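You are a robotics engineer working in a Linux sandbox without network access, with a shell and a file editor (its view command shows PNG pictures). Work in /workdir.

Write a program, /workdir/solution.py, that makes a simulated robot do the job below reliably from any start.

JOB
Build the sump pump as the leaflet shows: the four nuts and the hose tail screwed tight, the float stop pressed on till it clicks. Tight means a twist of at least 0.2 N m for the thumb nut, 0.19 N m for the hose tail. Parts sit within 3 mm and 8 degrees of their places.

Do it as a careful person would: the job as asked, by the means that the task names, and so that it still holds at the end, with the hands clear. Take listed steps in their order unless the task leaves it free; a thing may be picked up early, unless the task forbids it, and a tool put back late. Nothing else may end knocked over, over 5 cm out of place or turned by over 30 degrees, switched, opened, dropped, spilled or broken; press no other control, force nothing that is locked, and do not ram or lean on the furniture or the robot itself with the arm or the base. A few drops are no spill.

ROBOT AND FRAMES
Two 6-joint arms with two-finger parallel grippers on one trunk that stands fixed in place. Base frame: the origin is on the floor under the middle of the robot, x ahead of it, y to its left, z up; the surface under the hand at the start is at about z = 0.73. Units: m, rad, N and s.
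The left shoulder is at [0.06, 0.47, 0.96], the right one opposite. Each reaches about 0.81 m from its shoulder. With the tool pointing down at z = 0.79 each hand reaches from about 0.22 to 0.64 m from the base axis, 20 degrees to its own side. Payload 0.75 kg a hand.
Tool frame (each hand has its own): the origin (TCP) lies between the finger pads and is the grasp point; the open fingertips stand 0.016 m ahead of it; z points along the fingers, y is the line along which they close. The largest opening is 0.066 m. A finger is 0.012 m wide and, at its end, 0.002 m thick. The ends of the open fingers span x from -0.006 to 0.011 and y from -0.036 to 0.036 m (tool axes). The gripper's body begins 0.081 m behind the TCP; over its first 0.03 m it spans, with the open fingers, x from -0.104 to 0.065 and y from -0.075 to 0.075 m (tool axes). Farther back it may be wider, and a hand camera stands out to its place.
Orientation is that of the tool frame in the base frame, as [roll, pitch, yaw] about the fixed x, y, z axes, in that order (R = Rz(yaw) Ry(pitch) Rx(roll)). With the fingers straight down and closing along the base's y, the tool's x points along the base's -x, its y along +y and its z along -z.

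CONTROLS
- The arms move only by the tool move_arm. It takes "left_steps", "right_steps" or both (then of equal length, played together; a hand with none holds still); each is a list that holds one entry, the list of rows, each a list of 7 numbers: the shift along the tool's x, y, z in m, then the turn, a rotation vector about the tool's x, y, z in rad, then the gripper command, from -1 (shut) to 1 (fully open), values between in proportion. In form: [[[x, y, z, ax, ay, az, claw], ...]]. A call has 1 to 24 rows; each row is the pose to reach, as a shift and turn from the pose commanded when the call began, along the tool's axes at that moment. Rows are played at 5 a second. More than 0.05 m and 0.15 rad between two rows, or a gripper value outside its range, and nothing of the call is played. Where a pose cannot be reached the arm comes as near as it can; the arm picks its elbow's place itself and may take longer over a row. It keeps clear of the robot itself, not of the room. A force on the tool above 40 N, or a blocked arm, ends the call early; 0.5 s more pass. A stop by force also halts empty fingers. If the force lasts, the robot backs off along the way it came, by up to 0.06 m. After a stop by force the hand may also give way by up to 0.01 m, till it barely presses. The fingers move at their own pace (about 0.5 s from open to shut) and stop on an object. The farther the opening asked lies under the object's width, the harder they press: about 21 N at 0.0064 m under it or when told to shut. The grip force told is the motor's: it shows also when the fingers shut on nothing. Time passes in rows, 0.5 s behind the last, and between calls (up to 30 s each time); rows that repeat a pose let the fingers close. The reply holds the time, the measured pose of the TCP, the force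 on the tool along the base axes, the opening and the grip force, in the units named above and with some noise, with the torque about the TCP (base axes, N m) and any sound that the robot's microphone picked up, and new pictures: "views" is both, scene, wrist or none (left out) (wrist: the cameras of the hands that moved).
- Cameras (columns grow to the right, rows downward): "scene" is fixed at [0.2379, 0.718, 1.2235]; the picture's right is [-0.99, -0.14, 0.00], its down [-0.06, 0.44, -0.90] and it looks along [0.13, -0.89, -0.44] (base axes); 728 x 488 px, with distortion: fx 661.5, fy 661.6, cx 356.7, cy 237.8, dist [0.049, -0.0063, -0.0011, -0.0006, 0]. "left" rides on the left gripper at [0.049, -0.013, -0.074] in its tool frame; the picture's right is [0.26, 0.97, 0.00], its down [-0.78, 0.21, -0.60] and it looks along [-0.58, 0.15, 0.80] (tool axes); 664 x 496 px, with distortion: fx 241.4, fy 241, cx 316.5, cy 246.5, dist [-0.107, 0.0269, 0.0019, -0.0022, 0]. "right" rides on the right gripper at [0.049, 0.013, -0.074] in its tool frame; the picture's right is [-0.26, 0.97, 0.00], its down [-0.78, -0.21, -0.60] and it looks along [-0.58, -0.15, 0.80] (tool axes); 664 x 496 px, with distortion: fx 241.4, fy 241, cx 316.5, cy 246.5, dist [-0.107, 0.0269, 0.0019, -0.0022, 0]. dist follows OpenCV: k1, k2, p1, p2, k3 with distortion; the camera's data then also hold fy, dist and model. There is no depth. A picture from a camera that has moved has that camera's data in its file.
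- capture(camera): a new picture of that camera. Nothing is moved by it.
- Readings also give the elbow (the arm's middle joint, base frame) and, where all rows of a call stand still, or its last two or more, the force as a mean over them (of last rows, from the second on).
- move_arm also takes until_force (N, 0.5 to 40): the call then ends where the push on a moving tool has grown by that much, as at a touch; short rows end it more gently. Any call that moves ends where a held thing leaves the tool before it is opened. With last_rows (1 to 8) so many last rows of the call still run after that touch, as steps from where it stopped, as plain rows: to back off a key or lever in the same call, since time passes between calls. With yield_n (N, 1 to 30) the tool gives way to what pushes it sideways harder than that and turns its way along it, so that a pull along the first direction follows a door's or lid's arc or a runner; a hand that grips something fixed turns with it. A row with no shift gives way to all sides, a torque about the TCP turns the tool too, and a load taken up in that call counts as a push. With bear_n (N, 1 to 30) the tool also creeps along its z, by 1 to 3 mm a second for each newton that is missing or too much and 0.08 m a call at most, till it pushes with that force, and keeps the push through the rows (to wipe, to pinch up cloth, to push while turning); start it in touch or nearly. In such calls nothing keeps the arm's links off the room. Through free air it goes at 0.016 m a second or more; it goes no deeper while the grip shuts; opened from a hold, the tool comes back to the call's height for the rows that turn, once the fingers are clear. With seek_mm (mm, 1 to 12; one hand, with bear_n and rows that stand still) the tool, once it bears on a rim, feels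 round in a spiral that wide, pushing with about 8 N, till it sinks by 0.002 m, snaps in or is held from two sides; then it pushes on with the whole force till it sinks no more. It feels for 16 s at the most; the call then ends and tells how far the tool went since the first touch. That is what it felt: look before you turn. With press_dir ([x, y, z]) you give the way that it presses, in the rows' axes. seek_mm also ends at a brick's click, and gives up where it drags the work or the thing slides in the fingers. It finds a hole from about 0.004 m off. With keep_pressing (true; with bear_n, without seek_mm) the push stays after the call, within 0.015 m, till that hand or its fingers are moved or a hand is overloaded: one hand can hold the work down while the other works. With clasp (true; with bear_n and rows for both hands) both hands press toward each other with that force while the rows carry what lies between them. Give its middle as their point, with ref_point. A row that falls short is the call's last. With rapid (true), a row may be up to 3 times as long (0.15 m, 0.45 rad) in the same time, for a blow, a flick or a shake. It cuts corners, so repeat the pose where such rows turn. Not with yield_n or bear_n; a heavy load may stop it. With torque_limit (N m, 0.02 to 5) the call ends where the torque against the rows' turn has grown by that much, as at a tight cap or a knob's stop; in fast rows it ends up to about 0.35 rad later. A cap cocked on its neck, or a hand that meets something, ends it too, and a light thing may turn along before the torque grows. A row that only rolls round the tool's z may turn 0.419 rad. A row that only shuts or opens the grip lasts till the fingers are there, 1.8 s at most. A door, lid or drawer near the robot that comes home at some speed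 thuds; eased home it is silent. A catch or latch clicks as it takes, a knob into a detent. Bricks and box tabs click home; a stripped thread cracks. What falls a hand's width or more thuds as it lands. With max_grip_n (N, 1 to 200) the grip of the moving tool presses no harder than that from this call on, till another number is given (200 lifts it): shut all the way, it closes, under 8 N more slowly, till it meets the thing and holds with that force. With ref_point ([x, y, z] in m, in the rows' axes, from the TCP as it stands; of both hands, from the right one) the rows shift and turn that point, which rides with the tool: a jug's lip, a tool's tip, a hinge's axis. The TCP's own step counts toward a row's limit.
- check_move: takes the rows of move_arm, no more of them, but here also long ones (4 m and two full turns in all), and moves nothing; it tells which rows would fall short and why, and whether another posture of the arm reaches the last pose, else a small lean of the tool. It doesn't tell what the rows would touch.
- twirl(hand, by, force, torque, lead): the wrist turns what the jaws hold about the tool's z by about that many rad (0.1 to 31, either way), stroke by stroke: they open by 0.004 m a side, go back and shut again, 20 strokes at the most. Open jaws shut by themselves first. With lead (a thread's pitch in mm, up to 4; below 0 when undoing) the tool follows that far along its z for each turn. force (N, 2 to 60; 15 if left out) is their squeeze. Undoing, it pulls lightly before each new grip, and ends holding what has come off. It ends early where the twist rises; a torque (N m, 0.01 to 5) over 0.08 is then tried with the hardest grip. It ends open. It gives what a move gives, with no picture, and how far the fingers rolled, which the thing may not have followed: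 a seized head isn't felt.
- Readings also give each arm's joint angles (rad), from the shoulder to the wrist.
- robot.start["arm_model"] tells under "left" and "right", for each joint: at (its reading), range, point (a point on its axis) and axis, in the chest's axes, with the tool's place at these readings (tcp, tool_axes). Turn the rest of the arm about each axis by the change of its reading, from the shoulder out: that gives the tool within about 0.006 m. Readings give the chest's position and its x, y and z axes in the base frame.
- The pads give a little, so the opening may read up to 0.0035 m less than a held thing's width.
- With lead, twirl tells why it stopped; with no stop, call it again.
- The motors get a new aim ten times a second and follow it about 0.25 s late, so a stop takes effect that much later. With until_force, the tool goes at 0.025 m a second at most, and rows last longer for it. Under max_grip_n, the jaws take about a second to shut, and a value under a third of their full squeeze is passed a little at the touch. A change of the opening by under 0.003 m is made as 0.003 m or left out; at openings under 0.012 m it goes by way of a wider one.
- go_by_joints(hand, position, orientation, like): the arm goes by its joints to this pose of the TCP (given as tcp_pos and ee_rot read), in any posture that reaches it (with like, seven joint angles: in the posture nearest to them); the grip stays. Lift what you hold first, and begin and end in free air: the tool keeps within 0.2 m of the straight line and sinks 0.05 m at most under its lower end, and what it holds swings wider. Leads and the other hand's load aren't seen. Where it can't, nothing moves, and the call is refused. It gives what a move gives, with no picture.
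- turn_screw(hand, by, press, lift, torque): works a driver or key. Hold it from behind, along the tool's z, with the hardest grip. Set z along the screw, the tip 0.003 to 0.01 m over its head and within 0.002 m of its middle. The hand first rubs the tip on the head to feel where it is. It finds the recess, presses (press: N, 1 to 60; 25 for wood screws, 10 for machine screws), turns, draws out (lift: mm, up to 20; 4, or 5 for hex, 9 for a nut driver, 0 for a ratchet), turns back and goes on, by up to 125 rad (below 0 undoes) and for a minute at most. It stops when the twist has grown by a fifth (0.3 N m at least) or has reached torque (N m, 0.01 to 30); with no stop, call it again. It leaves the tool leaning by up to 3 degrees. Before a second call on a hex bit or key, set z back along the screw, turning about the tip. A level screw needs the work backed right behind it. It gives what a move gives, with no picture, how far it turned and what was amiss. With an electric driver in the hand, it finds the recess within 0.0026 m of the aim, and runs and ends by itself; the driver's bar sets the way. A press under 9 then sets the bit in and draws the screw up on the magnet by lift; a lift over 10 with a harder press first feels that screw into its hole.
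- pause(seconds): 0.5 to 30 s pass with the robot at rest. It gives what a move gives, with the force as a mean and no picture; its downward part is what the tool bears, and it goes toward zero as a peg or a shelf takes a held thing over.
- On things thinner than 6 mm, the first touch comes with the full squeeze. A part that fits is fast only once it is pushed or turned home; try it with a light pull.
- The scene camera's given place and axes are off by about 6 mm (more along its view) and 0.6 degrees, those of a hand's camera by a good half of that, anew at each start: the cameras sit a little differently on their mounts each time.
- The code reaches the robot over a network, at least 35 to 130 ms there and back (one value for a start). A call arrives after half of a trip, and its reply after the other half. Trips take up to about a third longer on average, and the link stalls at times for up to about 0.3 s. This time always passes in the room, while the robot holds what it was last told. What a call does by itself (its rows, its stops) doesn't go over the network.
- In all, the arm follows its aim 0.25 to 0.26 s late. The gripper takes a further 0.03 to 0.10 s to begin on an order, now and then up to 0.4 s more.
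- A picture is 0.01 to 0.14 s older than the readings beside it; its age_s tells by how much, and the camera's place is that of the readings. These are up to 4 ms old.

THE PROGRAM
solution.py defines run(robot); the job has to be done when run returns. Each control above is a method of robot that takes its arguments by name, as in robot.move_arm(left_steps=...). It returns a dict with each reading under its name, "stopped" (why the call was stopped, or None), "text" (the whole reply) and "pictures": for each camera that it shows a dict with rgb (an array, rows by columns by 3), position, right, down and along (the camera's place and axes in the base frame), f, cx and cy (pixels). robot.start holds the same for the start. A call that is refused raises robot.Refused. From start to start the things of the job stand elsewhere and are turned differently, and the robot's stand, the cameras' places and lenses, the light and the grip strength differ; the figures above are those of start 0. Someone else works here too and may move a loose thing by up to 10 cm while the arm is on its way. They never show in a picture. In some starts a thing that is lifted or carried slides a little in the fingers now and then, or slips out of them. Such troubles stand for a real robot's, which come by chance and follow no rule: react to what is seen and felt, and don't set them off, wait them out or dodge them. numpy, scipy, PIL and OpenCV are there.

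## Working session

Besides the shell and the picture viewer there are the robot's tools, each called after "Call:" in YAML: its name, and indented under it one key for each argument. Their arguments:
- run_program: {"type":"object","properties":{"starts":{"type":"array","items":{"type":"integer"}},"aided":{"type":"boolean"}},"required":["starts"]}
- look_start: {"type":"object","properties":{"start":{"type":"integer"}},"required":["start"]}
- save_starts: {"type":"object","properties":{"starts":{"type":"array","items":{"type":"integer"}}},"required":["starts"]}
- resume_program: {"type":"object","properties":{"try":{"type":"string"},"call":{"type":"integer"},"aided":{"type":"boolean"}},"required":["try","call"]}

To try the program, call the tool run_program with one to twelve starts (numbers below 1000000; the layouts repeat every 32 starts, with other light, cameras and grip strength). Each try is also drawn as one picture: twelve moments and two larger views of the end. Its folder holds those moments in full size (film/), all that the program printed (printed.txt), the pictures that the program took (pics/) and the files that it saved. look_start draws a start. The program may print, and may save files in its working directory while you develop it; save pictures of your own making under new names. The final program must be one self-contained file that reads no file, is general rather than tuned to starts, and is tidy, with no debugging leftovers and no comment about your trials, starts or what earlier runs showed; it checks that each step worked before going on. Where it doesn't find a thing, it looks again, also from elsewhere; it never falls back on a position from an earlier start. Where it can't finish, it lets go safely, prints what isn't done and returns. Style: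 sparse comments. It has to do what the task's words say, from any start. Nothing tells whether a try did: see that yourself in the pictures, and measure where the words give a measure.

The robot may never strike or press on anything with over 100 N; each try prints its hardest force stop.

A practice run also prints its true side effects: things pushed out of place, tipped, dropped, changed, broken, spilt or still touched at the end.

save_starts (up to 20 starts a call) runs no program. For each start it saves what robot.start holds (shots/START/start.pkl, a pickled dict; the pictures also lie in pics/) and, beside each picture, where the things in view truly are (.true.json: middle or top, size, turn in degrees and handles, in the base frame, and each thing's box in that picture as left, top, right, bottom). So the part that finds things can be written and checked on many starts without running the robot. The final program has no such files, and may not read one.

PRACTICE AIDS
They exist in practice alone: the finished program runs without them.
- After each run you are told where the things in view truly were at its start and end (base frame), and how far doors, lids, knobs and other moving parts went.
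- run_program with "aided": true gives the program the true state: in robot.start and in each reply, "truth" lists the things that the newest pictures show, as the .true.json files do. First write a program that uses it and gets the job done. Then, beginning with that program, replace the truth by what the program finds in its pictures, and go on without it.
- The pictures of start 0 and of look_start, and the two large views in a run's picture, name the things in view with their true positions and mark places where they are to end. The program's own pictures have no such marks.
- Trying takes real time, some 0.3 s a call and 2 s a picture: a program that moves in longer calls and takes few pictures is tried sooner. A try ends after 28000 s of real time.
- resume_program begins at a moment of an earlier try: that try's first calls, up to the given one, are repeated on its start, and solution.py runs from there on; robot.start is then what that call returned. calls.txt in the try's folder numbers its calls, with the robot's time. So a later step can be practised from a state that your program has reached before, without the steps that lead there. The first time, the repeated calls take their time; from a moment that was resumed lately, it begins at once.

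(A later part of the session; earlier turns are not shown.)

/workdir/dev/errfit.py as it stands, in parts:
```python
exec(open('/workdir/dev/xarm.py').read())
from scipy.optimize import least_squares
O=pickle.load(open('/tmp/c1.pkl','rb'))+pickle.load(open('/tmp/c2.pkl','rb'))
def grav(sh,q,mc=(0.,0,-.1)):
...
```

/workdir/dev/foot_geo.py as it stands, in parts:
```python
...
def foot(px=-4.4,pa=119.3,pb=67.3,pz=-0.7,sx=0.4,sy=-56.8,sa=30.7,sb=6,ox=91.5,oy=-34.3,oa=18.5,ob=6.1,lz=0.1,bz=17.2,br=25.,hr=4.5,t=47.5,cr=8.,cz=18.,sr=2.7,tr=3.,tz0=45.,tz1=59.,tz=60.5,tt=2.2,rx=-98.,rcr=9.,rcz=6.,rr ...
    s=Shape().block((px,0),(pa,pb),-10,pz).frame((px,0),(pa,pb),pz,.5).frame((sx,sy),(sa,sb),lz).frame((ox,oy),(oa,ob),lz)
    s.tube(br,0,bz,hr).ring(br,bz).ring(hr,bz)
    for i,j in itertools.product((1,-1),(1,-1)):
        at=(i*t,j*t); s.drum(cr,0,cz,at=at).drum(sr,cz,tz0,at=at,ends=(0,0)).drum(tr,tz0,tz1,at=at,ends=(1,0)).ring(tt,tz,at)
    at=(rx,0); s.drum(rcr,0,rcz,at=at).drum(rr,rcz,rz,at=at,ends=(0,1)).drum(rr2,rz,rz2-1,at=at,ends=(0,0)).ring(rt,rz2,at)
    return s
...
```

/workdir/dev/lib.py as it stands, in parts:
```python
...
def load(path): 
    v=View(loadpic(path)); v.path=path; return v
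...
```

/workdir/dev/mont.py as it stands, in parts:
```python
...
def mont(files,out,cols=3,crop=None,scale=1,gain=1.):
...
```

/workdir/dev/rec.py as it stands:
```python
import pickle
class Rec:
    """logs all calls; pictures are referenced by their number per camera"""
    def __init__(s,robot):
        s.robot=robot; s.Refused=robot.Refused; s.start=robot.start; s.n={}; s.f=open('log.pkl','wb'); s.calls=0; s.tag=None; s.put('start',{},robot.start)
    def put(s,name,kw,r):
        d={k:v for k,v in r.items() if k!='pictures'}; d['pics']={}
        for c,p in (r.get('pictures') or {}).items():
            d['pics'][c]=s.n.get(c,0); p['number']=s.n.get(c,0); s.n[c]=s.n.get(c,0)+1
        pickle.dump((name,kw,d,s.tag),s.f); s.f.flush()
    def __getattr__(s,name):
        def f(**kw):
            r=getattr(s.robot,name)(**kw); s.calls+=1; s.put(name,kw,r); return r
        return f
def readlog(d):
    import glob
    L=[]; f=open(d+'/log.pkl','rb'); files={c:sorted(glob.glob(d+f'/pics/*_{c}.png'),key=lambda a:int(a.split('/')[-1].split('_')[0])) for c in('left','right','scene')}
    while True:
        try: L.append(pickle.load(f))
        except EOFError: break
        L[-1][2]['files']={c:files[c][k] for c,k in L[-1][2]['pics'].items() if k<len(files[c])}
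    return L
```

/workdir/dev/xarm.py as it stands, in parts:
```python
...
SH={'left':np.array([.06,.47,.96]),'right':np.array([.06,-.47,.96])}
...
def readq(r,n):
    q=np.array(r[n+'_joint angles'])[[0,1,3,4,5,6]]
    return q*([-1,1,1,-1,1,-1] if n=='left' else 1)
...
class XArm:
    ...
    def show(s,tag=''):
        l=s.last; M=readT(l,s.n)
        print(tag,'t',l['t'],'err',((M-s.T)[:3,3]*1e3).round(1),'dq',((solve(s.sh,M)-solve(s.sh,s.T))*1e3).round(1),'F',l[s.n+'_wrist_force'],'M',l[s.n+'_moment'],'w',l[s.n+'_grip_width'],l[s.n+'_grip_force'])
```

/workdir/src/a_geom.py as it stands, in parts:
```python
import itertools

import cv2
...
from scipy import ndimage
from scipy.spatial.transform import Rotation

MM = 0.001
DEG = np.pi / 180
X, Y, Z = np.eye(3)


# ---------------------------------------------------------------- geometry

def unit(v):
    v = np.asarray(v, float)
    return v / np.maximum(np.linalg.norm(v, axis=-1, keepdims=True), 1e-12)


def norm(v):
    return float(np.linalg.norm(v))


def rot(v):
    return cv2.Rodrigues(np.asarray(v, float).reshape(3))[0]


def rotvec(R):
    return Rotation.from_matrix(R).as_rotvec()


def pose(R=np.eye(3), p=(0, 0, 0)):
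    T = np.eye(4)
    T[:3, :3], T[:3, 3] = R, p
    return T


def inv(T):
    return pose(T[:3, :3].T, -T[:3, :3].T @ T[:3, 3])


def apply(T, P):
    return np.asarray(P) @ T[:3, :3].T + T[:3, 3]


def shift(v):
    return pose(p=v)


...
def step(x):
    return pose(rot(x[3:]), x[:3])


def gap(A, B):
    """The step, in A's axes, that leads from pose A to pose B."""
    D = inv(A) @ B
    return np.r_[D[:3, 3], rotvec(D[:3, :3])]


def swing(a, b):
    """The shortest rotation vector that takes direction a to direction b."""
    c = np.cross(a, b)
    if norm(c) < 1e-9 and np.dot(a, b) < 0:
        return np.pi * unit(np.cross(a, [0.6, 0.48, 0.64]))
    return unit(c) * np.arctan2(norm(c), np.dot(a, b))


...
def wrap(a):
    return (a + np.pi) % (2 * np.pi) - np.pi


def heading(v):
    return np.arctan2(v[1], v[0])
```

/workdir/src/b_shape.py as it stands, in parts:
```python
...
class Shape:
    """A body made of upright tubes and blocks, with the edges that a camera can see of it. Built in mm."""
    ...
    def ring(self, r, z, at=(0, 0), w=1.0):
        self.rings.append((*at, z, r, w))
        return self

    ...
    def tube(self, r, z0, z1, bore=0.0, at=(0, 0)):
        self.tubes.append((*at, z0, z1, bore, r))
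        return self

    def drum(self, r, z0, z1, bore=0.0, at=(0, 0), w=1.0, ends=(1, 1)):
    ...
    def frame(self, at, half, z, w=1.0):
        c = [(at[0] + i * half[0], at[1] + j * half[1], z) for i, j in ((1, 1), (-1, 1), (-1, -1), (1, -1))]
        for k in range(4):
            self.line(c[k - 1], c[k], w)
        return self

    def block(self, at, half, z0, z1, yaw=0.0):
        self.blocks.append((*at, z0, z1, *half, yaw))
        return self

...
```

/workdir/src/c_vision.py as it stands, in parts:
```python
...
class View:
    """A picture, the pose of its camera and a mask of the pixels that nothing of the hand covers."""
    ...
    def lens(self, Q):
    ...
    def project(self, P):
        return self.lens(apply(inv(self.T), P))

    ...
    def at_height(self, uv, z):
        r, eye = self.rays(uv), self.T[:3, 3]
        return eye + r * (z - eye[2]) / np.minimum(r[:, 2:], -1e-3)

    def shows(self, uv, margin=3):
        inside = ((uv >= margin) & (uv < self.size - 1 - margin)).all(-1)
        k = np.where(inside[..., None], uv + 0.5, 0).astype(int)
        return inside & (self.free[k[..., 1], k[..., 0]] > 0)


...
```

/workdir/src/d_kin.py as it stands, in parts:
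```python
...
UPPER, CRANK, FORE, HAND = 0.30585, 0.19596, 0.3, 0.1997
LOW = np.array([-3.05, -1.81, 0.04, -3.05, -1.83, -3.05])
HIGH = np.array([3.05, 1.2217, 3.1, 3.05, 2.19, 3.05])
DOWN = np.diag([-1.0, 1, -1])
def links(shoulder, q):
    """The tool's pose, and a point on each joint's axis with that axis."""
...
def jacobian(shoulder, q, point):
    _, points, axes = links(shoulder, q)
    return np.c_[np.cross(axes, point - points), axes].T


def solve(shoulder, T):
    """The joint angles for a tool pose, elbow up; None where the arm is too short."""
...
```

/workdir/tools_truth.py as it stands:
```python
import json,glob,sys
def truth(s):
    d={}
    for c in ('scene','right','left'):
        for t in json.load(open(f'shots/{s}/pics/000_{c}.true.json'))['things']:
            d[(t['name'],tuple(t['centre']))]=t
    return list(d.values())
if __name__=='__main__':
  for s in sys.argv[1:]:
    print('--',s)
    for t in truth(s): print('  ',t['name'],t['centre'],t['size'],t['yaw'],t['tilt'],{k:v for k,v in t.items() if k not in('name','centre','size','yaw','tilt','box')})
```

```bash
cd /workdir; export OMP_NUM_THREADS=1 OPENBLAS_NUM_THREADS=1
cat >> src/b_shape.py <<'E'

    def distance(self, P):
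        """How far each point lies outside the body."""
        px, py, pz = (P / MM).T[:, :, None]
        sides = []
        if self.tubes:
            x, y, z0, z1, bore, r = np.array(self.tubes).T
            rho = np.hypot(px - x, py - y)
            sides.append([np.maximum(rho - r, np.where(bore > 0, bore, -r) - rho), np.maximum(z0 - pz, pz - z1)])
        if self.blocks:
            x, y, z0, z1, ha, hb, yaw = np.array(self.blocks).T
            c, s = np.cos(yaw), np.sin(yaw)
            sides.append([abs((px - x) * c + (py - y) * s) - ha, abs((py - y) * c - (px - x) * s) - hb,
                          np.maximum(z0 - pz, pz - z1)])
        d = [np.linalg.norm(np.maximum(s, 0), axis=0) + np.minimum(np.max(s, 0), 0) for s in sides]
        return np.hstack(d).min(1) * MM

    def skin(self):
        """Points spread over the body's surface, some 6 mm apart."""
        if 'skin' not in self.cache:
            def span(a, b):
                return np.linspace(a, b, int(abs(b - a) / 7) + 2)
            P = [(x + u * np.cos(a), y + u * np.sin(a), z) for x, y, z0, z1, bore, r in self.tubes
                 for z in span(z0, z1) for u in (span(bore, r) if z in (z0, z1) else [r])
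                 for a in np.linspace(0, 2 * np.pi, int(u) + 6, endpoint=False)]
            P += [rot(Z * yaw) @ (u, v, z) + (x, y, 0) for x, y, z0, z1, ha, hb, yaw in self.blocks
                  for u in span(-ha, ha) for v in span(-hb, hb) for z in (z0, z1)]
            self.cache['skin'] = np.array(P) * MM
        return self.cache['skin']

    def bounds(self):
        if 'bounds' not in self.cache:
            ends = [((x - r, y - r, z0), (x + r, y + r, z1)) for x, y, z0, z1, _, r in self.tubes]
            for x, y, z0, z1, ha, hb, yaw in self.blocks:
                a, b, _ = abs(rot(Z * yaw)) @ (ha, hb, 0)
                ends.append(((x - a, y - b, z0), (x + a, y + b, z1)))
            self.cache['bounds'] = np.min(ends, (0, 1)) * MM, np.max(ends, (0, 1)) * MM
        return self.cache['bounds']


def clearance(balls, things, limit=0.03):
    """The least gap between balls (x, y, z, radius) and things (shape, pose), up to the limit."""
    for shape, T in things:
        P = apply(inv(T), balls[:, :3])
        lo, hi = shape.bounds()
        near = np.maximum(lo - P, P - hi).max(1) < balls[:, 3] + limit
        if near.any():
            limit = min(limit, (shape.distance(P[near]) - balls[near, 3]).min())
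    return limit


def moved(T, balls):
    return np.c_[apply(T, balls[:, :3]), balls[:, 3]]
E
cat >> src/d_kin.py <<'E'


def reach(shoulder, T):
    """Joint angles for a tool pose that keep clear of the limits and of a straight elbow or wrist, or None."""
    q = solve(shoulder, T)
    if q is None or (q < LOW + 0.07).any() or (q > HIGH - [0.07, 0.0, 0.07, 0.07, 0.07, 0.07]).any():
        return None
    return q if q[2] > CRANK + 0.25 and q[4] > 0.25 else None
E
cat > src/e_hand.py <<'E'


# ---------------------------------------------------------------- the hand

OPEN = 0.0661
# Cross-sections of a finger: z, x from, x to, y from, y to (mm, y counted from the pad).
FINGER = np.array([(16.2, -2.3, 7.7, 0, 1.8), (-25, -15.7, 16.4, 3.5, 18.5), (-38, -22, 19, 4.5, 23),
                   (-50, -28, 29, 5, 24), (-62, -29, 30, 6, 25), (-72, -22, 23, 7, 25)])


def finger_corners(section, width, side):
    z, x0, x1, y0, y1 = section
    return np.array([(x, side * (width / MM / 2 + y), z) for x, y in ((x0, y0), (x1, y0), (x1, y1), (x0, y1))]) * MM


def finger_edges(width):
    shape = Shape()
    for side in (1, -1):
        tip, root = (finger_corners(s, width, side) / MM for s in FINGER[:2])
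        shape.line(tip[0], tip[1]).line(tip[0], root[0]).line(tip[2], root[2])
    return shape


def finger_mask(view, tool, width):
    mask = np.zeros(view.rgb.shape[:2], np.uint8)
    for side, pair in itertools.product((1, -1), zip(FINGER, FINGER[1:])):
        P = np.vstack([finger_corners(s, width, side) for s in pair])
        P = P[:, None, None] + np.linspace(0, 1, 4)[:, None] * (P[None, :, None] - P[:, None, None])
        uv = np.clip(view.project(apply(tool, P.reshape(-1, 3))), -2000, 2000)
        cv2.fillConvexPoly(mask, cv2.convexHull(np.round(uv).astype(np.int32)), 1)
    mask[-45:] = 1
    return mask


@functools.cache
def hand_balls(millimetres):
    """Balls that cover the hand at an opening."""
    balls = []
    for z, side in itertools.product((16.2, 12, 8, 3, -2, -8, -15, -23, -31, -39, -48, -58, -70), (1, -1)):
        c = finger_corners([np.interp(-z, -FINGER[:, 0], v) for v in FINGER.T], millimetres * MM, side)
        for a, b in zip(c, np.roll(c, 1, 0)):
            n = int(norm(b - a) / (0.004 + (16 - z) * 8e-5)) + 1
            balls += [(*(a + (b - a) * k / n) / MM, 0) for k in range(n)]
    balls += [(x, y, -95, 15) for x in (-11, 11) for y in range(-64, 65, 16)]
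    balls += [(0, 0, z, 33) for z in range(-115, -230, -20)]
    balls += [(x, y, -84, 14) for x in (32, 52) for y in (-13, 13)]
    balls += [(x, y, z, 18) for x, z in ((-50, -122), (-72, -118), (-92, -104), (-95, -125)) for y in (-14, 14)]
    return np.array(balls) * MM


class Arm:
    """One arm. Poses are true poses: joint offsets and the camera's mount are corrected, friction is led."""

    def __init__(self, robot, name):
        self.robot, self.name = robot, name
        start, side = robot.start, 1 if name == 'left' else -1
        self.shoulder = np.array(start['chest position']) + (0.06, 0.47 * side, 0)
        self.signs = np.array([-side, 1, 1, -side, 1, -side])
        self.offsets = np.zeros(6)
        # Where each joint rests beside its command after a move backward and after a move forward.
        self.lag = np.array([[6, 33, 17, 3, 3, 6], [-6, 8, 1, -3, -1, -6]]) * 1e-3
        self.way = np.ones(6, int)
        self.opening, self.command, self.load = OPEN, None, None
        self.read(start)
        self.mount = inv(self.T) @ View(start['pictures'][name]).T

    @property
    def q(self):
        return self.reading + self.offsets

    @property
    def T(self):
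        return links(self.shoulder, self.q)[0]

    def read(self, reply):
        q = np.array(reply[self.name + '_joint angles'])[[0, 1, 3, 4, 5, 6]] * self.signs
        T = links(self.shoulder, q)[0]
        R = Rotation.from_euler('xyz', reply[self.name + '_ee_rot']).as_matrix()
        weight = np.array([6.0] * 3 + [1.2] * 3)
        J = jacobian(self.shoulder, q, T[:3, 3]) * weight[:, None]
        error = np.r_[reply[self.name + '_tcp_pos'] - T[:3, 3], rotvec(R @ T[:3, :3].T)] * weight
        self.reading = self.aim = q + np.linalg.solve(J.T @ J + np.eye(6), J.T @ error)
        self.width, self.reply = reply[self.name + '_grip_width'], reply

    def sync(self):
        """Make the commanded pose known again by naming it outright."""
        q = np.clip(self.reading - self.lag.mean(0), LOW + 0.01, HIGH - 0.01)
        T = links(self.shoulder, q)[0]
        self.read(self.robot.go_by_joints(hand=self.name, position=T[:3, 3].tolist(),
                                          orientation=Rotation.from_matrix(T[:3, :3]).as_euler('xyz').tolist()))
        self.command = T

    def play(self, path, opening=None, touching=False, **options):
        """Move through joint angles in one call or a few. Returns why it ended early, or None."""
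        if self.command is None:
            self.sync()
        self.opening = self.opening if opening is None else np.clip(opening, 0, OPEN)
        aim, poses, moving = self.aim, [self.command], np.zeros(6, bool)
        for q in np.asarray(path) - self.offsets:
            far = abs(q - aim) > 0.0012
            self.way, aim, moving = np.where(far, q > aim, self.way), np.where(far, q, aim), moving | far
            order = q - self.lag[self.way, range(6)]
            order[1:3] = min(order[1], HIGH[1] - 0.003), max(order[2], CRANK + 0.15)
            last, x = poses[-1], gap(poses[-1], links(self.shoulder, order)[0])
            n = int(max(norm(x[:3]) / 0.048, norm(x[3:]) / 0.145)) + 1
            poses += [last @ step(x * k / n) for k in range(1, n + 1)]
        for k in range(1, len(poses), 24):
            rows = [[*gap(self.command, T).tolist(), float(2 * self.opening / OPEN - 1)] for T in poses[k:k + 24]]
            reply = self.robot.move_arm(**{self.name + '_steps': [rows]}, **options)
            self.read(reply)
            self.command = poses[k:k + 24][-1]
            note(self, reply)  #D
            if reply['stopped'] or 'out of reach' in reply['text']:
                self.command = None
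                return reply['stopped'] or 'out of reach'
        if touching:
            self.aim = aim
        else:
            error = np.clip(self.reading - q, -0.02, 0.02) * moving
            self.lag[self.way, range(6)] += 0.5 * error
            self.lag[1 - self.way, range(6)] += 0.2 * error

    def line(self, T, start=None, pace=0.02):
        """Joint angles along a straight way to a pose; None if any of it is out of reach."""
        start = self.T if start is None else start
        x = gap(start, T)
        n = int(max(norm(x[:3]) / pace, norm(x[3:]) / (4 * pace))) + 1
        path = [solve(self.shoulder, start @ step(x * k / n)) for k in range(1, n + 1)]
        return None if any(q is None for q in path) else path

    def go(self, T, opening=None, pace=0.02, hold=0, **options):
        path = self.line(T, pace=pace)
        if path is None:
            raise Trouble(f'the {self.name} arm cannot reach a pose')
        return self.play(path + path[-1:] * hold, opening, **options)

    def settle(self, T, point=(0, 0, 0), within=0.0004, tries=5):
        """Go to a pose and correct until a point of the hand is there."""
        for _ in range(tries):
            self.go(T)
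            if norm((apply(self.T, point) - apply(T, point)) * (1, 1, 0.4)) < within:
                break

    def picture(self):
        view = View(self.robot.capture(camera=self.name)['pictures'][self.name], self.T @ self.mount)
        view.arm, view.reading, view.width = self, self.reading, self.width
        view.fingers = finger_mask(view, self.T, self.width)
        view.free = 1 - cv2.dilate(view.fingers, np.ones((5, 5), np.uint8))
        return view

    def find_fingers(self, view):
        """Correct the camera's mount by where the fingertips show."""
        bare = copy.copy(view)
        bare.T, bare.free = self.mount, np.ones_like(view.free)
        shape, sigma = finger_edges(view.width), [0.005] * 3 + [0.004] * 3
        best = max((fit([bare], shape, shift(d), sigma, (12, 8, 5, 3, 2, 1, 1), np.eye(4))
                    for d in np.vstack([np.zeros(3), np.eye(3), -np.eye(3)]) * 0.005), key=lambda f: f.score)
        if best.score > 0.7:
            self.mount = inv(best.T) @ self.mount
        return best.score > 0.7
E
python3 - <<'E'
s=open('/workdir/src/a_geom.py').read()
s=s.replace("import itertools\n","import copy\nimport functools\nimport itertools\n").replace("X, Y, Z = np.eye(3)\n","X, Y, Z = np.eye(3)\n\n\nclass Trouble(Exception):\n    \"\"\"A step did not work as planned.\"\"\"\n")
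open('/workdir/src/a_geom.py','w').write(s)
E
cat > dev/hooks.py <<'E'
import time as _time
_LOG=[None]; _T0=_time.time()
def log(*a):
    if _LOG[0] is None: _LOG[0]=open('log.txt','w')
    r=_ROBOT[0]
    f=lambda x: (np.array2string(x,precision=1,suppress_small=True,max_line_width=300,separator=',').replace(' ','') if isinstance(x,np.ndarray) else f'{x:.2f}' if isinstance(x,float) else str(x))
    print(f'[{r.calls if r else 0}]',*map(f,a),file=_LOG[0],flush=True)
_ROBOT=[None]
def note(arm,reply):
    ex=[l for l in reply['text'].split('\n') if not l.startswith(('left_','right_','chest','t:','left joints','right joints','left:','right:')) and l.strip()]
    if ex or reply['stopped']: log('   !!',arm.name,reply['stopped'],ex)
def devrobot(robot):
    r=Rec(robot); _ROBOT[0]=r; return r
E
cat > solution.py <<'E'
exec(open('/workdir/dev/xarm.py').read()); exec(open('/workdir/dev/hooks.py').read())
def run(robot):
    robot=devrobot(robot); rng=np.random.default_rng(1)
    for n,y in (('right',-.2),('left',.2)):
        a=Arm(robot,n); v=a.picture(); log(a.find_fingers(v)); v=a.picture(); Image.fromarray(np.where(v.free[...,None]>0,v.rgb,v.rgb//2+[0,60,0]).astype(np.uint8)).save(n+'.png')
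        for i in range(8):
            T=pose(rot(Z*rng.uniform(-1,1))@rot(-Y*rng.uniform(0,.4))@DOWN,np.array([.42,y,.93])+rng.uniform(-1,1,3)*[.08,.06,.02])
            if reach(a.shoulder,T) is None: continue
            E=[]
            for k in range(6): a.go(T,hold=k==0); E.append(((a.T-T)[:3,3]*1e3).round(1))
            log('settle',*E); E=[]
            for k in range(6): T=shift([0,0,-.004])@T; a.go(T); E.append(((a.T-T)[:3,3]*1e3).round(1))
            log('  down',*E)
        a.go(pose(DOWN,[.3,y*2,1.]))
E
```

```text
(no output)
```

Call:
run_program:
  starts: [1]
  aided: true

```text
start 1: the program ran to its end; ended at 186 s after 200 calls; force stops 0; side effects: none; picture: runs/013_start1/film.png
truly, at the start (base frame, m): pump foot middle [0.402, -0.032, 0.794], turned -90.0 degrees; inlet screen middle [0.524, 0.08, 0.75], turned 148.0 degrees; ceramic shaft middle [0.547, 0.022, 0.779], turned -90.0 degrees; thrust bush middle [0.299, 0.166, 0.746], turned -25.0 degrees; pump casing middle [0.517, 0.257, 0.764], turned 73.0 degrees; impeller middle [0.519, -0.099, 0.764], turned 45.0 degrees; casing seal middle [0.541, -0.188, 0.754], turned -90.0 degrees; pump motor middle [0.512, -0.354, 0.781], turned -132.0 degrees; stud washer middle [0.403, 0.135, 0.751], turned -90.0 degrees; stud washer middle [0.403, 0.187, 0.751], turned -90.0 degrees; stud washer middle [0.348, 0.135, 0.751], turned -90.0 degrees; stud washer middle [0.348, 0.187, 0.751], turned -90.0 degrees; check valve middle [0.304, 0.1, 0.759], turned -1.0 degrees; switch float middle [0.331, -0.422, 0.76], turned -15.0 degrees; thumb nut middle [0.259, -0.141, 0.739], turned -144.0 degrees; thumb nut middle [0.26, -0.013, 0.743], turned 90.0 degrees
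truly, at the end (base frame, m): pump foot middle [0.402, -0.032, 0.794], turned -90.0 degrees; inlet screen middle [0.524, 0.08, 0.75], turned 148.0 degrees; ceramic shaft middle [0.547, 0.022, 0.779], turned -90.0 degrees; thrust bush middle [0.299, 0.166, 0.746], turned -25.0 degrees; pump casing middle [0.517, 0.257, 0.764], turned 73.0 degrees; impeller middle [0.519, -0.099, 0.764], turned 45.0 degrees; casing seal middle [0.541, -0.188, 0.754], turned -90.0 degrees; pump motor middle [0.512, -0.354, 0.781], turned -132.0 degrees; stud washer middle [0.403, 0.135, 0.751], turned -90.0 degrees; stud washer middle [0.403, 0.187, 0.751], turned -90.0 degrees; stud washer middle [0.348, 0.135, 0.751], turned -90.0 degrees; stud washer middle [0.348, 0.187, 0.751], turned -90.0 degrees; check valve middle [0.304, 0.1, 0.759], turned -1.0 degrees; switch float middle [0.331, -0.422, 0.76], turned -15.0 degrees; thumb nut middle [0.259, -0.141, 0.739], turned -144.0 degrees; thumb nut middle [0.26, -0.013, 0.743], turned 90.0 degrees
```

```bash
cd /workdir; d=$(ls -d runs/* | tail -1); cat $d/log.txt | cut -c1-300 | head -50; python3 -c "
import sys; sys.path.insert(0,'dev')
from mont import *
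mont(['$d/left.png','$d/right.png'],'pics/a.png',2,scale=.8,gain=1.4)"
```

```text
[1] True
[9] settle [-1.,0.9,1.9] [0.7,0.3,0.4] [-0.6,0.1,-0.6] [-0.1,-0.8,-0.5] [0.8,-0.3,-0.8] [-0.3,-0.3,1.1]
[15]   down [-0.7,0.4,-0.5] [0.7,0.4,1.1] [-0.3,-0.4,-0.2] [0.2,0.5,0.3] [-0.2,-0.3,0.3] [-0.,0.2,-0.5]
[21] settle [-0.2,-0.6,0.9] [-0.2,0.6,0.1] [-0.7,0.4,-0.1] [0.6,-0.3,-0.3] [-0.8,-1.,-0.8] [0.5,-0.2,0.3]
[27]   down [0.4,-0.7,-0.] [-0.4,-0.8,-1.7] [0.2,0.1,0.3] [-0.5,0.5,0.6] [0.4,-0.1,-0.4] [-0.1,-0.7,0.3]
[33] settle [0.6,0.,0.9] [0.1,0.4,0.7] [0.1,0.8,-0.3] [-0.3,0.1,-1.1] [0.2,0.3,-0.8] [0.1,-0.,-1.6]
[39]   down [-0.1,-0.2,1.5] [-0.5,-0.2,-0.9] [-1.1,0.,-0.7] [-0.6,-0.6,-1.2] [1.2,0.2,0.5] [0.8,-0.5,0.4]
[45] settle [0.8,0.7,1.3] [0.2,0.,0.3] [-0.1,-0.7,-0.2] [0.6,-0.9,-0.5] [-0.4,-0.2,-0.5] [-0.3,-0.2,-0.4]
[51]   down [-0.9,0.6,0.5] [0.2,-0.4,0.3] [0.5,-0.8,-0.2] [-0.4,0.6,-0.2] [-0.2,0.6,0.1] [-0.2,-0.7,-1.2]
[57] settle [-1.3,0.3,-1.] [0.1,0.1,-0.7] [0.9,-0.4,-2.] [-0.3,-0.4,-1.] [-0.2,-0.2,-0.8] [0.4,-0.8,-0.3]
[63]   down [0.7,-0.6,1.5] [0.,0.4,0.6] [-1.,0.9,0.3] [0.6,-0.9,-0.2] [0.4,0.3,0.2] [-0.6,-0.7,-0.5]
[69] settle [1.4,0.3,2.7] [0.4,-0.6,1.6] [-0.8,-0.4,-1.1] [-0.3,1.1,0.3] [0.1,0.,2.2] [-0.8,-0.2,-1.4]
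[75]   down [-0.6,-0.3,-0.8] [-0.7,-0.6,-0.8] [0.5,-0.3,-0.7] [-0.4,-0.8,-1.7] [0.5,-0.4,0.5] [-0.6,0.3,-0.3]
[81] settle [-0.,0.2,-1.7] [-0.1,0.8,-0.7] [-0.,0.7,-0.7] [0.,-0.2,-0.8] [0.4,0.3,-1.7] [0.3,-0.6,0.2]
[87]   down [0.2,-0.6,0.4] [-0.1,-0.1,0.] [0.1,-0.1,-0.4] [0.1,0.3,0.2] [0.1,0.4,-0.2] [-0.,0.,0.2]
[93] settle [-0.8,-0.6,0.1] [0.3,-0.1,0.8] [2.3,0.8,0.9] [-0.2,-0.4,-0.3] [0.3,0.8,1.9] [0.5,-0.4,0.8]
[99]   down [0.8,-0.,0.6] [0.8,0.1,0.4] [-0.4,0.4,-0.7] [-0.8,-0.4,0.5] [0.8,-0.2,0.] [0.4,0.1,0.3]
[101] True
[109] settle [-0.5,0.4,0.1] [0.6,-0.,-0.3] [-0.4,0.1,-0.7] [-0.3,-0.2,0.3] [0.2,0.1,-1.3] [-1.,-0.4,-0.2]
[115]   down [0.3,-0.5,0.3] [-0.4,0.,0.5] [0.6,-0.2,-0.] [-0.1,0.6,0.2] [-0.3,0.5,0.2] [-0.6,0.4,-0.]
[121] settle [-0.4,-0.3,-1.2] [-0.5,-0.1,-0.5] [0.4,-0.7,1.4] [1.3,-1.5,2.2] [0.2,-0.3,-0.4] [-0.1,0.,-1.]
[127]   down [-0.3,0.3,-0.1] [0.1,-0.2,-1.4] [0.,0.2,-0.1] [0.5,1.4,-1.7] [0.4,0.2,0.1] [-0.3,-0.8,0.5]
[133] settle [1.2,-0.3,4.3] [-0.8,-0.2,0.7] [-0.1,0.2,-0.4] [1.2,0.7,1.7] [-0.6,0.1,-0.5] [-1.,-0.3,-0.9]
[139]   down [-0.,-0.1,1.] [0.1,-0.4,0.4] [0.5,-0.7,0.1] [0.4,-0.4,0.3] [0.3,0.9,-1.1] [0.,0.2,-0.1]
[145] settle [-0.7,0.8,-1.8] [-0.2,0.1,-1.2] [0.3,0.1,-0.5] [0.7,-0.5,0.9] [0.9,0.1,0.8] [-0.1,1.,-0.3]
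[151]   down [-0.1,-0.3,-0.8] [-0.6,-0.5,-0.8] [-0.5,0.1,0.3] [-0.6,-0.2,-0.5] [0.4,0.5,-0.1] [0.8,0.,-0.2]
[157] settle [0.1,-0.7,-0.4] [-0.1,-0.4,-1.4] [0.,0.4,-0.2] [0.4,0.3,0.] [0.6,0.2,0.2] [0.3,0.6,-0.2]
[163]   down [-0.1,-0.5,0.2] [-0.3,-0.1,-0.3] [0.2,0.7,0.5] [-0.2,-0.1,1.2] [-0.2,-0.4,0.2] [-0.4,-0.6,0.1]
[169] settle [-0.4,0.9,-0.9] [-0.4,1.,-0.8] [-0.3,0.2,-0.6] [-0.4,-0.8,0.] [0.9,-0.6,0.] [-0.6,0.5,-0.4]
[175]   down [0.9,0.6,0.5] [-0.5,-0.3,-0.4] [-0.4,-0.6,-0.6] [-0.1,0.8,-0.3] [-0.3,0.1,-0.8] [-0.2,-0.4,0.6]
[181] settle [-0.5,-1.,-0.8] [0.2,-1.7,0.3] [0.4,0.2,-1.1] [-0.4,0.4,-2.1] [-0.4,0.5,-1.8] [-0.6,-0.1,0.8]
[187]   down [1.,-0.4,2.1] [-0.9,1.1,-1.7] [-0.6,0.9,-0.1] [-0.1,0.8,-0.] [0.3,0.3,-1.] [-0.2,-0.7,0.]
[193] settle [-0.1,0.9,0.3] [0.2,0.3,0.6] [0.9,0.,0.4] [0.2,-0.2,-1.2] [0.2,0.6,0.2] [-0.,-0.5,1.2]
[199]   down [0.1,0.7,0.9] [-0.2,-0.8,-0.1] [-0.8,-0.7,-1.] [0.,-0.9,-0.2] [0.3,-0.3,0.4] [0.3,0.6,0.1]
```

```bash
cd /workdir; export OMP_NUM_THREADS=1 OPENBLAS_NUM_THREADS=1; cat > /tmp/r.py <<'E'
exec(open('/workdir/dev/xarm.py').read())
L=readlog('runs/012_start0')
for n in SH:
    V=[(load(d['files'][n]),d) for name,kw,d,tag in L[1:] if name=='move_arm' and n in d['files']]
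    g=lambda v:cv2.cvtColor(v.rgb,cv2.COLOR_RGB2GRAY)
    v0=V[0][0]; m=np.zeros((496,664),np.uint8); m[10:150]=1
    p=cv2.goodFeaturesToTrack(g(v0),12,.1,10,mask=m); P=v0.at_height(p[:,0],.75)
    for v,d in V:
        q,st,_=cv2.calcOpticalFlowPyrLK(g(v0),g(v),p,None,winSize=(25,25))
        print(n,'seen',np.median(q[:,0]-p[:,0],0),'by readings',np.median(v.project(P)-p[:,0],0),readq(d,n))
E
python3 /tmp/r.py
```

```text
left seen [0. 0.] by readings [0. 0.] [-0.55  0.69  1.25 -0.13  1.43 -0.52]
left seen [-1.3   2.02] by readings [-1.03  1.81] [-0.55  0.69  1.25 -0.13  1.44 -0.52]
left seen [-1.82 -0.04] by readings [-0.79  0.03] [-0.55  0.69  1.26 -0.13  1.43 -0.52]
left seen [-3.58  3.38] by readings [-2.77  3.  ] [-0.55  0.69  1.26 -0.13  1.44 -0.52]
left seen [-2.32  1.34] by readings [-2.21  1.06] [-0.55  0.69  1.26 -0.13  1.43 -0.52]
left seen [-3.12  1.33] by readings [-2.98  1.02] [-0.55  0.69  1.26 -0.13  1.43 -0.52]
right seen [0. 0.] by readings [-0.  0.] [0.37 0.5  1.47 0.09 1.42 0.35]
right seen [ 0.44 -0.91] by readings [ 0.19 -0.55] [0.37 0.5  1.48 0.09 1.41 0.35]
right seen [1.37 2.11] by readings [1.57 2.29] [0.37 0.5  1.48 0.09 1.42 0.34]
right seen [3.17 1.2 ] by readings [3.15 1.61] [0.37 0.5  1.48 0.09 1.42 0.34]
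right seen [2.85 1.46] by readings [2.99 1.88] [0.37 0.5  1.48 0.09 1.42 0.34]
right seen [2.63 1.65] by readings [2.66 2.07] [0.37 0.5  1.48 0.09 1.42 0.34]
```

View /workdir/pics/a.png

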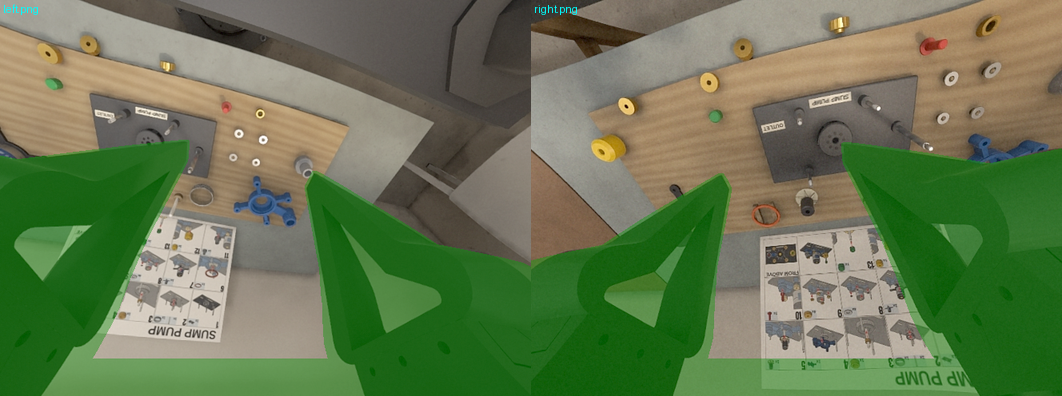

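```bash
cd /workdir; export OMP_NUM_THREADS=1 OPENBLAS_NUM_THREADS=1
python3 - <<'E'
s=open('/workdir/src/e_hand.py').read()
old=s[s.index("        aim, poses, moving = self.aim"):s.index("            order[1:3] =")]
new='''        aim, poses, moving = self.aim, [self.command], np.zeros(6, bool)
        for q in np.asarray(path) - self.offsets:
            far = abs(q - aim) > 0.0012
            self.way, aim, moving = np.where(far, q > aim, self.way), np.where(far, q, aim), moving | far
            order = q - np.where(moving | touching, self.lag[self.way, range(6)], self.lag.mean(0))
'''
s=s.replace(old,new).replace("+= 0.5 * error","+= 0.35 * error").replace("+= 0.2 * error","+= 0.15 * error")
s=s.replace('''    def picture(self):''','''    def balls(self, width=None):
        """Balls that cover the hand and what it holds."""
        balls = hand_balls(int(round((self.opening if width is None else width) / MM)))
        if self.load:
            skin = apply(self.load.held, self.load.kind.shape.skin())
            balls = np.vstack([hand_balls(int(self.width / MM)), np.c_[skin, np.zeros(len(skin))]])
        return balls

    def route(self, goal, things, margin=0.015):
        """A way for the joints that keeps the hand off the things, over higher and higher detours."""
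        balls, ends = self.balls(), (self.q, goal)

        def room(q):
            return clearance(moved(links(self.shoulder, q)[0], balls), things, margin)

        def raised(q, height):
            T = shift(Z * height) @ links(self.shoulder, q)[0]
            inward = unit((self.shoulder - T[:3, 3]) * (1, 1, 0))
            for back in np.arange(0, 0.2, 0.005):
                up = reach(self.shoulder, shift(inward * back) @ T)
                if up is not None:
                    return up
            return q

        spots = [(links(self.shoulder, q)[0][:3, 3], room(q) - 0.003) for q in ends]
        top = max(p[2] for p, _ in spots)
        best = (-np.inf, None)
        for height in (None, 0, 0.02, 0.05, 0.08, 0.12, 0.17):
            stops = [] if height is None else [raised(q, top + height - p[2]) for q, (p, _) in zip(ends, spots)]
            stops, path = [ends[0], *stops, ends[1]], []
            for a, b in zip(stops, stops[1:]):
                x = gap(links(self.shoulder, a)[0], links(self.shoulder, b)[0])
                n = int(max(norm(x[:3]) / 0.012, abs(b - a).max() / 0.06)) + 1
                path += [a + (b - a) * k / n for k in range(1, n + 1)]
            worst = 0
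            for q in path:
                p = links(self.shoulder, q)[0][:3, 3]
                need = min(margin, *(gap0 + 0.15 * norm(p - p0) for p0, gap0 in spots))
                worst = min(worst, room(q) - need)
                if worst < best[0]:
                    break
            best = max(best, (worst, path), key=lambda b: b[0])
            if worst == 0:
                break
        if best[0] < -0.01:
            raise Trouble(f'the {self.name} arm finds no free way')
        return best[1]

    def travel(self, T, things, opening=None, margin=0.015):
        goal = solve(self.shoulder, T)
        if goal is None:
            raise Trouble(f'the {self.name} arm cannot reach a pose')
        if opening is not None and opening > self.opening:
            self.opening = opening
        path = self.route(goal, things, margin)
        n = len(path)
        rows = [path[k] for k in range(n) if k < 1 or k >= n - 2 or (n - k) % 2 == 0]
        if self.play(rows + path[-1:], opening):
            raise Trouble(f'the {self.name} arm was stopped on its way')

    def viewpoint(self, point, things, distance, along=-Z, margin=0.02, spins=range(0, 360, 20), spot=(0, -0.5)):
        """The handiest tool pose that shows a point above the fingers from about this direction, or None."""
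        ray = self.mount[:3, :3] @ unit([*spot, 1])
        out = unit((point - self.shoulder) * (1, 1, 0))
        q0, options = self.q, []
        for lean, spin in itertools.product((0, 0.15, 0.3, 0.5, 0.75), spins):
            v = unit(along + lean * out)
            R = rot(v * spin * DEG) @ rot(swing(-Z, v)) @ rot(Z * heading(out)) @ DOWN @ rot(swing(ray, Z))
            T = pose(R, point - v * distance - R @ self.mount[:3, 3])
            q = reach(self.shoulder, T)
            if q is not None:
                options.append((5 * lean + 0.3 * abs(q - q0).max() + 0.3 * abs(q[3]), T))
        for _, T in sorted(options, key=lambda o: o[0]):
            if clearance(moved(T, self.balls()), things) > margin:
                return T

    def picture(self):''')
open('/workdir/src/e_hand.py','w').write(s)
E
cat > src/f_parts.py <<'E'


# ---------------------------------------------------------------- the pump's parts

TABLE, BOARD, PLATE = 0.730, 0.742, 0.754
STUDS = [(47, 47), (-47, 47), (-47, -47), (47, -47)]
ROD = (-98, 0)


def foot_shape():
    s = Shape().block((-5, 0), (120, 68), -12, 0).frame((-5, 0), (119.4, 67.4), -0.8, 0.5)
    s.frame((0, -56), (30.2, 6.1), 0.1).frame((90, -34), (18.1, 6.1), 0.1)
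    s.tube(24.6, 0, 17.2, 4.4).ring(24.6, 17.2).ring(4.4, 17.2)
    for at in STUDS:
        s.drum(7.8, 0, 17.2, at=at).drum(2.7, 17.2, 59.5, at=at, ends=(0, 0)).ring(2, 60.7, at)
    s.drum(9, 0, 7, at=ROD).drum(4, 7, 82, at=ROD, ends=(0, 0.5)).drum(2.8, 82, 92, at=ROD, ends=(0, 1))
    return s


FOOT = foot_shape()
E
cat > src/g_scene.py <<'E'


# ---------------------------------------------------------------- finding things

class Plan:
    """A picture redrawn as seen from straight above, true to scale at one height."""

    def __init__(self, view, z, pitch, slant=50 * DEG):
        eye = view.T[:3, 3]
        half = (eye[2] - z) * np.tan(slant)
        self.z, self.pitch, self.corner = z, pitch, eye[:2] - half
        u = np.arange(0, 2 * half, pitch)
        P = np.stack([*np.meshgrid(u + self.corner[0], u + self.corner[1]), np.full((len(u), len(u)), z)], -1)
        Q = apply(inv(view.T), P)
        uv = view.lens(Q).astype(np.float32)
        self.seen = view.shows(uv) & (Q[..., 2] > 0.02) & (np.linalg.norm(P[..., :2] - eye[:2], axis=-1) < half)
        self.rgb = cv2.remap(view.tone, uv, None, cv2.INTER_LINEAR)

    def point(self, row, column):
        return np.array([*(self.corner + np.array([column, row]) * self.pitch), self.z])


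def foot_guesses(view):
    """Poses at which a dark plate with the foot's two white labels might lie."""
    plan = Plan(view, PLATE, 0.003, 58 * DEG)
    tone = np.log(plan.rgb + 20)
    dark = -tone.mean(-1) - 0.7 * (tone[..., 0] - tone[..., 2])
    dark = ((dark - dark[plan.seen].mean()) * plan.seen).astype(np.float32)
    u, v = np.meshgrid(*[np.arange(-50, 51) * 3.0] * 2)
    guesses = []
    for yaw in np.arange(0, 360, 6) * DEG:
        x, y = u * np.cos(yaw) + v * np.sin(yaw), v * np.cos(yaw) - u * np.sin(yaw)

        def inside(at, half):
            return np.maximum(abs(x - at[0]) - half[0], abs(y - at[1]) - half[1])
        edge = inside((-5, 0), (120, 68))
        label = np.minimum(inside((0, -56), (30, 6)), inside((90, -34), (18, 6)))
        parts = (edge < 0) & (edge > -15) & (label > 0), (edge > 0) & (edge < 15), (label > 2) & (label < 7), label < 0
        kernel = sum(w * m / m.sum() for w, m in zip((1, -1, 0.6, -0.6), parts))
        match = cv2.filter2D(dark, -1, kernel.astype(np.float32), borderType=cv2.BORDER_CONSTANT)
        guesses.append((match.max(), pose(rot(Z * yaw), plan.point(*np.unravel_index(match.argmax(), match.shape)))))
    return sorted(guesses, key=lambda g: -g[0])[:3]


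def calibrate(arms, foot, sights):
    """Joint offsets of both arms and the foot's pose that agree best with sights (view, foot in camera, cov)."""
    roots = [np.linalg.cholesky(np.linalg.inv(4 * cov + np.diag([0.0003] * 3 + [0.002] * 3) ** 2)).T
             for _, _, cov in sights]
    sigma = np.array([0.1, 0.1, 0.001, 0.004, 0.004, 1] + [0.01, 0.01, 0.015, 0.04, 0.04, 0.04] * 2)
    level = pose(rot(Z * heading(foot[:3, 0])), [*foot[:2, 3], PLATE])

    def errors(x):
        offsets = dict(zip(arms, x[6:].reshape(2, 6)))
        F = level @ step(x[:6])
        return np.concatenate([x / sigma] + [
            root @ gap(F, links(v.arm.shoulder, v.reading + offsets[v.arm])[0] @ v.arm.mount @ seen)
            for (v, seen, _), root in zip(sights, roots)])

    x = np.concatenate([np.zeros(6)] + [arm.offsets for arm in arms])
    x = least_squares(errors, x, x_scale=sigma, loss='soft_l1', f_scale=2, max_nfev=12).x
    for arm, offsets in zip(arms, x[6:].reshape(2, 6)):
        arm.offsets = offsets
    log('calib', len(sights), x[:6] * 1e3, x[6:] / DEG, 'rms', float(errors(x)[18:].std()))  #D
    return level @ step(x[:6])


def refresh(view):
    view.T = links(view.arm.shoulder, view.reading + view.arm.offsets)[0] @ view.arm.mount
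E
python3 - <<'E'
s=open('/workdir/src/a_geom.py').read()
s=s.replace("from scipy.spatial","from scipy.optimize import least_squares\nfrom scipy.spatial")
open('/workdir/src/a_geom.py','w').write(s)
E
cat >> dev/xarm.py <<'E'
exec(open('/workdir/dev/hooks.py').read())
class FakeRobot:
    def __init__(s,start): s.start=start
def startviews(s):
    d=pickle.load(open(f'/workdir/shots/{s}/start.pkl','rb')); out=[]
    for n in SH:
        R=FakeRobot(d); R.capture=lambda camera:d; a=Arm(R,n); v=a.picture(); a.find_fingers(v); out.append(a.picture())
    return out
E
cat > /tmp/r.py <<'E'
exec(open('/workdir/dev/xarm.py').read())
sys.path.insert(0,'/workdir')
from tools_truth import truth
for s in range(0,36):
    f=[t for t in truth(s) if t['name']=='pump foot'][0]; o=[]
    for v in startviews(s):
        t=time.time(); G=foot_guesses(v); t=time.time()-t; sc,T=G[0]
        r=fit([v],FOOT,T,[.02]*3+[.06]*3,(8,6,4,2,1,1))
        o.append(f"{sc:.2f} d={norm(T[:2,3]-f['centre'][:2])*1e3:4.0f} yaw={wrap(heading(T[:3,0])-f['yaw']*DEG)/DEG:5.0f} fit {r.score:.2f} n={r.count:4.0f}")
    print(s,*o,round(t,2),sep=' | ')
E
python3 /tmp/r.py
```

```text
0 | 0.63 d=  11 yaw=   -1 fit 0.71 n= 248 | 0.73 d=  24 yaw=   -1 fit 0.76 n= 261 | 0.34
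1 | 0.76 d=  18 yaw=    0 fit 0.70 n= 157 | 0.80 d=   5 yaw=    0 fit 0.73 n= 262 | 0.28
2 | 0.63 d=  31 yaw=    0 fit 0.38 n= 128 | 0.65 d=  31 yaw=    0 fit 0.72 n= 224 | 0.35
3 | 0.39 d= 703 yaw=   -5 fit 0.16 n= 238 | 0.71 d=  13 yaw=    1 fit 0.68 n= 222 | 0.39
4 | 0.55 d=  24 yaw=    0 fit 0.75 n= 141 | 0.67 d=  17 yaw=    0 fit 0.76 n= 139 | 0.36
5 | 0.58 d=   2 yaw=    6 fit 0.54 n= 105 | 0.76 d=  28 yaw=    0 fit 0.62 n= 197 | 0.45
6 | 0.71 d=  23 yaw=    1 fit 0.73 n= 229 | 0.69 d=   8 yaw=    1 fit 0.74 n= 249 | 0.29
7 | 0.59 d=  28 yaw=    0 fit 0.72 n= 290 | 0.68 d=   8 yaw=    0 fit 0.68 n= 234 | 0.35
8 | 0.55 d=  17 yaw=    1 fit 0.68 n= 187 | 0.64 d=  12 yaw=    1 fit 0.63 n= 219 | 0.35
9 | 0.52 d=   6 yaw=    0 fit 0.74 n= 129 | 0.79 d=  10 yaw=    0 fit 0.65 n= 200 | 0.34
10 | 0.71 d=   9 yaw=   -4 fit 0.67 n= 209 | 0.68 d=  11 yaw=   -4 fit 0.72 n= 205 | 0.47
11 | 0.33 d= 478 yaw=  122 fit 0.15 n= 257 | 0.51 d=   9 yaw=    2 fit 0.74 n= 266 | 0.33
12 | 0.32 d=   9 yaw=    1 fit 0.31 n= 102 | 0.66 d=  12 yaw=    1 fit 0.71 n= 205 | 0.38
13 | 0.43 d= 331 yaw= -172 fit 0.18 n= 209 | 0.41 d=  14 yaw=   -4 fit 0.71 n= 180 | 0.3
14 | 0.45 d=  23 yaw=    3 fit 0.70 n= 123 | 0.76 d=   7 yaw=   -3 fit 0.78 n= 273 | 0.3
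15 | 0.53 d=  28 yaw=    0 fit 0.74 n=  92 | 0.75 d=  25 yaw=    0 fit 0.72 n= 241 | 0.36
16 | 0.55 d=  20 yaw=   -4 fit 0.71 n= 112 | 0.47 d=   7 yaw=   -4 fit 0.66 n= 190 | 0.5
17 | 0.45 d= 364 yaw=  112 fit 0.14 n= 346 | 0.44 d= 287 yaw= -170 fit 0.15 n= 185 | 0.42
18 | 0.37 d= 218 yaw= -180 fit 0.18 n= 303 | 0.91 d=  10 yaw=    6 fit 0.68 n= 261 | 0.28
19 | 0.63 d=  39 yaw=    5 fit 0.61 n= 231 | 0.70 d=  18 yaw=   -1 fit 0.71 n= 226 | 0.42
20 | 0.46 d=   7 yaw=    2 fit 0.67 n= 212 | 0.40 d= 318 yaw=  -94 fit 0.28 n= 265 | 0.38
21 | 0.73 d=  13 yaw=    1 fit 0.60 n= 200 | 0.66 d=  45 yaw=    1 fit 0.69 n= 244 | 0.42
22 | 0.36 d= 415 yaw=   30 fit 0.16 n= 239 | 0.78 d=  21 yaw=    0 fit 0.67 n= 206 | 0.48
23 | 0.39 d= 677 yaw=  -16 fit 0.21 n= 243 | 0.77 d=  17 yaw=   -4 fit 0.71 n= 304 | 0.32
24 | 0.35 d= 401 yaw=  -71 fit 0.13 n= 256 | 0.62 d=   9 yaw=    1 fit 0.71 n= 172 | 0.35
25 | 0.55 d=  17 yaw=    0 fit 0.49 n= 164 | 0.82 d=  17 yaw=   -6 fit 0.72 n= 247 | 0.43
26 | 0.64 d=  31 yaw=   -3 fit 0.61 n= 195 | 0.74 d=   6 yaw=   -3 fit 0.73 n= 245 | 0.29
27 | 0.67 d=   9 yaw=    1 fit 0.78 n= 233 | 0.53 d=  15 yaw=    1 fit 0.78 n= 166 | 0.42
28 | 0.46 d=  27 yaw=    3 fit 0.76 n= 191 | 0.61 d=  14 yaw=    3 fit 0.71 n= 291 | 0.32
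29 | 0.83 d=   9 yaw=    0 fit 0.66 n= 235 | 0.73 d=  13 yaw=    0 fit 0.72 n= 196 | 0.34
30 | 0.58 d=  11 yaw=    1 fit 0.82 n= 171 | 0.72 d=  18 yaw=    1 fit 0.70 n= 189 | 0.31
31 | 0.51 d=  52 yaw=   -7 fit 0.59 n= 204 | 0.63 d=  26 yaw=   -1 fit 0.68 n= 216 | 0.41
32 | 0.40 d=  14 yaw=   -1 fit 0.72 n= 194 | 0.68 d=  28 yaw=   -1 fit 0.72 n= 198 | 0.44
33 | 0.74 d=  18 yaw=    0 fit 0.73 n= 226 | 0.80 d=   8 yaw=    0 fit 0.74 n= 257 | 0.32
34 | 0.71 d=  23 yaw=    0 fit 0.67 n= 233 | 0.60 d=  28 yaw=    0 fit 0.74 n= 255 | 0.32
35 | 0.47 d=  51 yaw=    1 fit 0.71 n= 196 | 0.70 d=  16 yaw=    1 fit 0.58 n= 211 | 0.41
```

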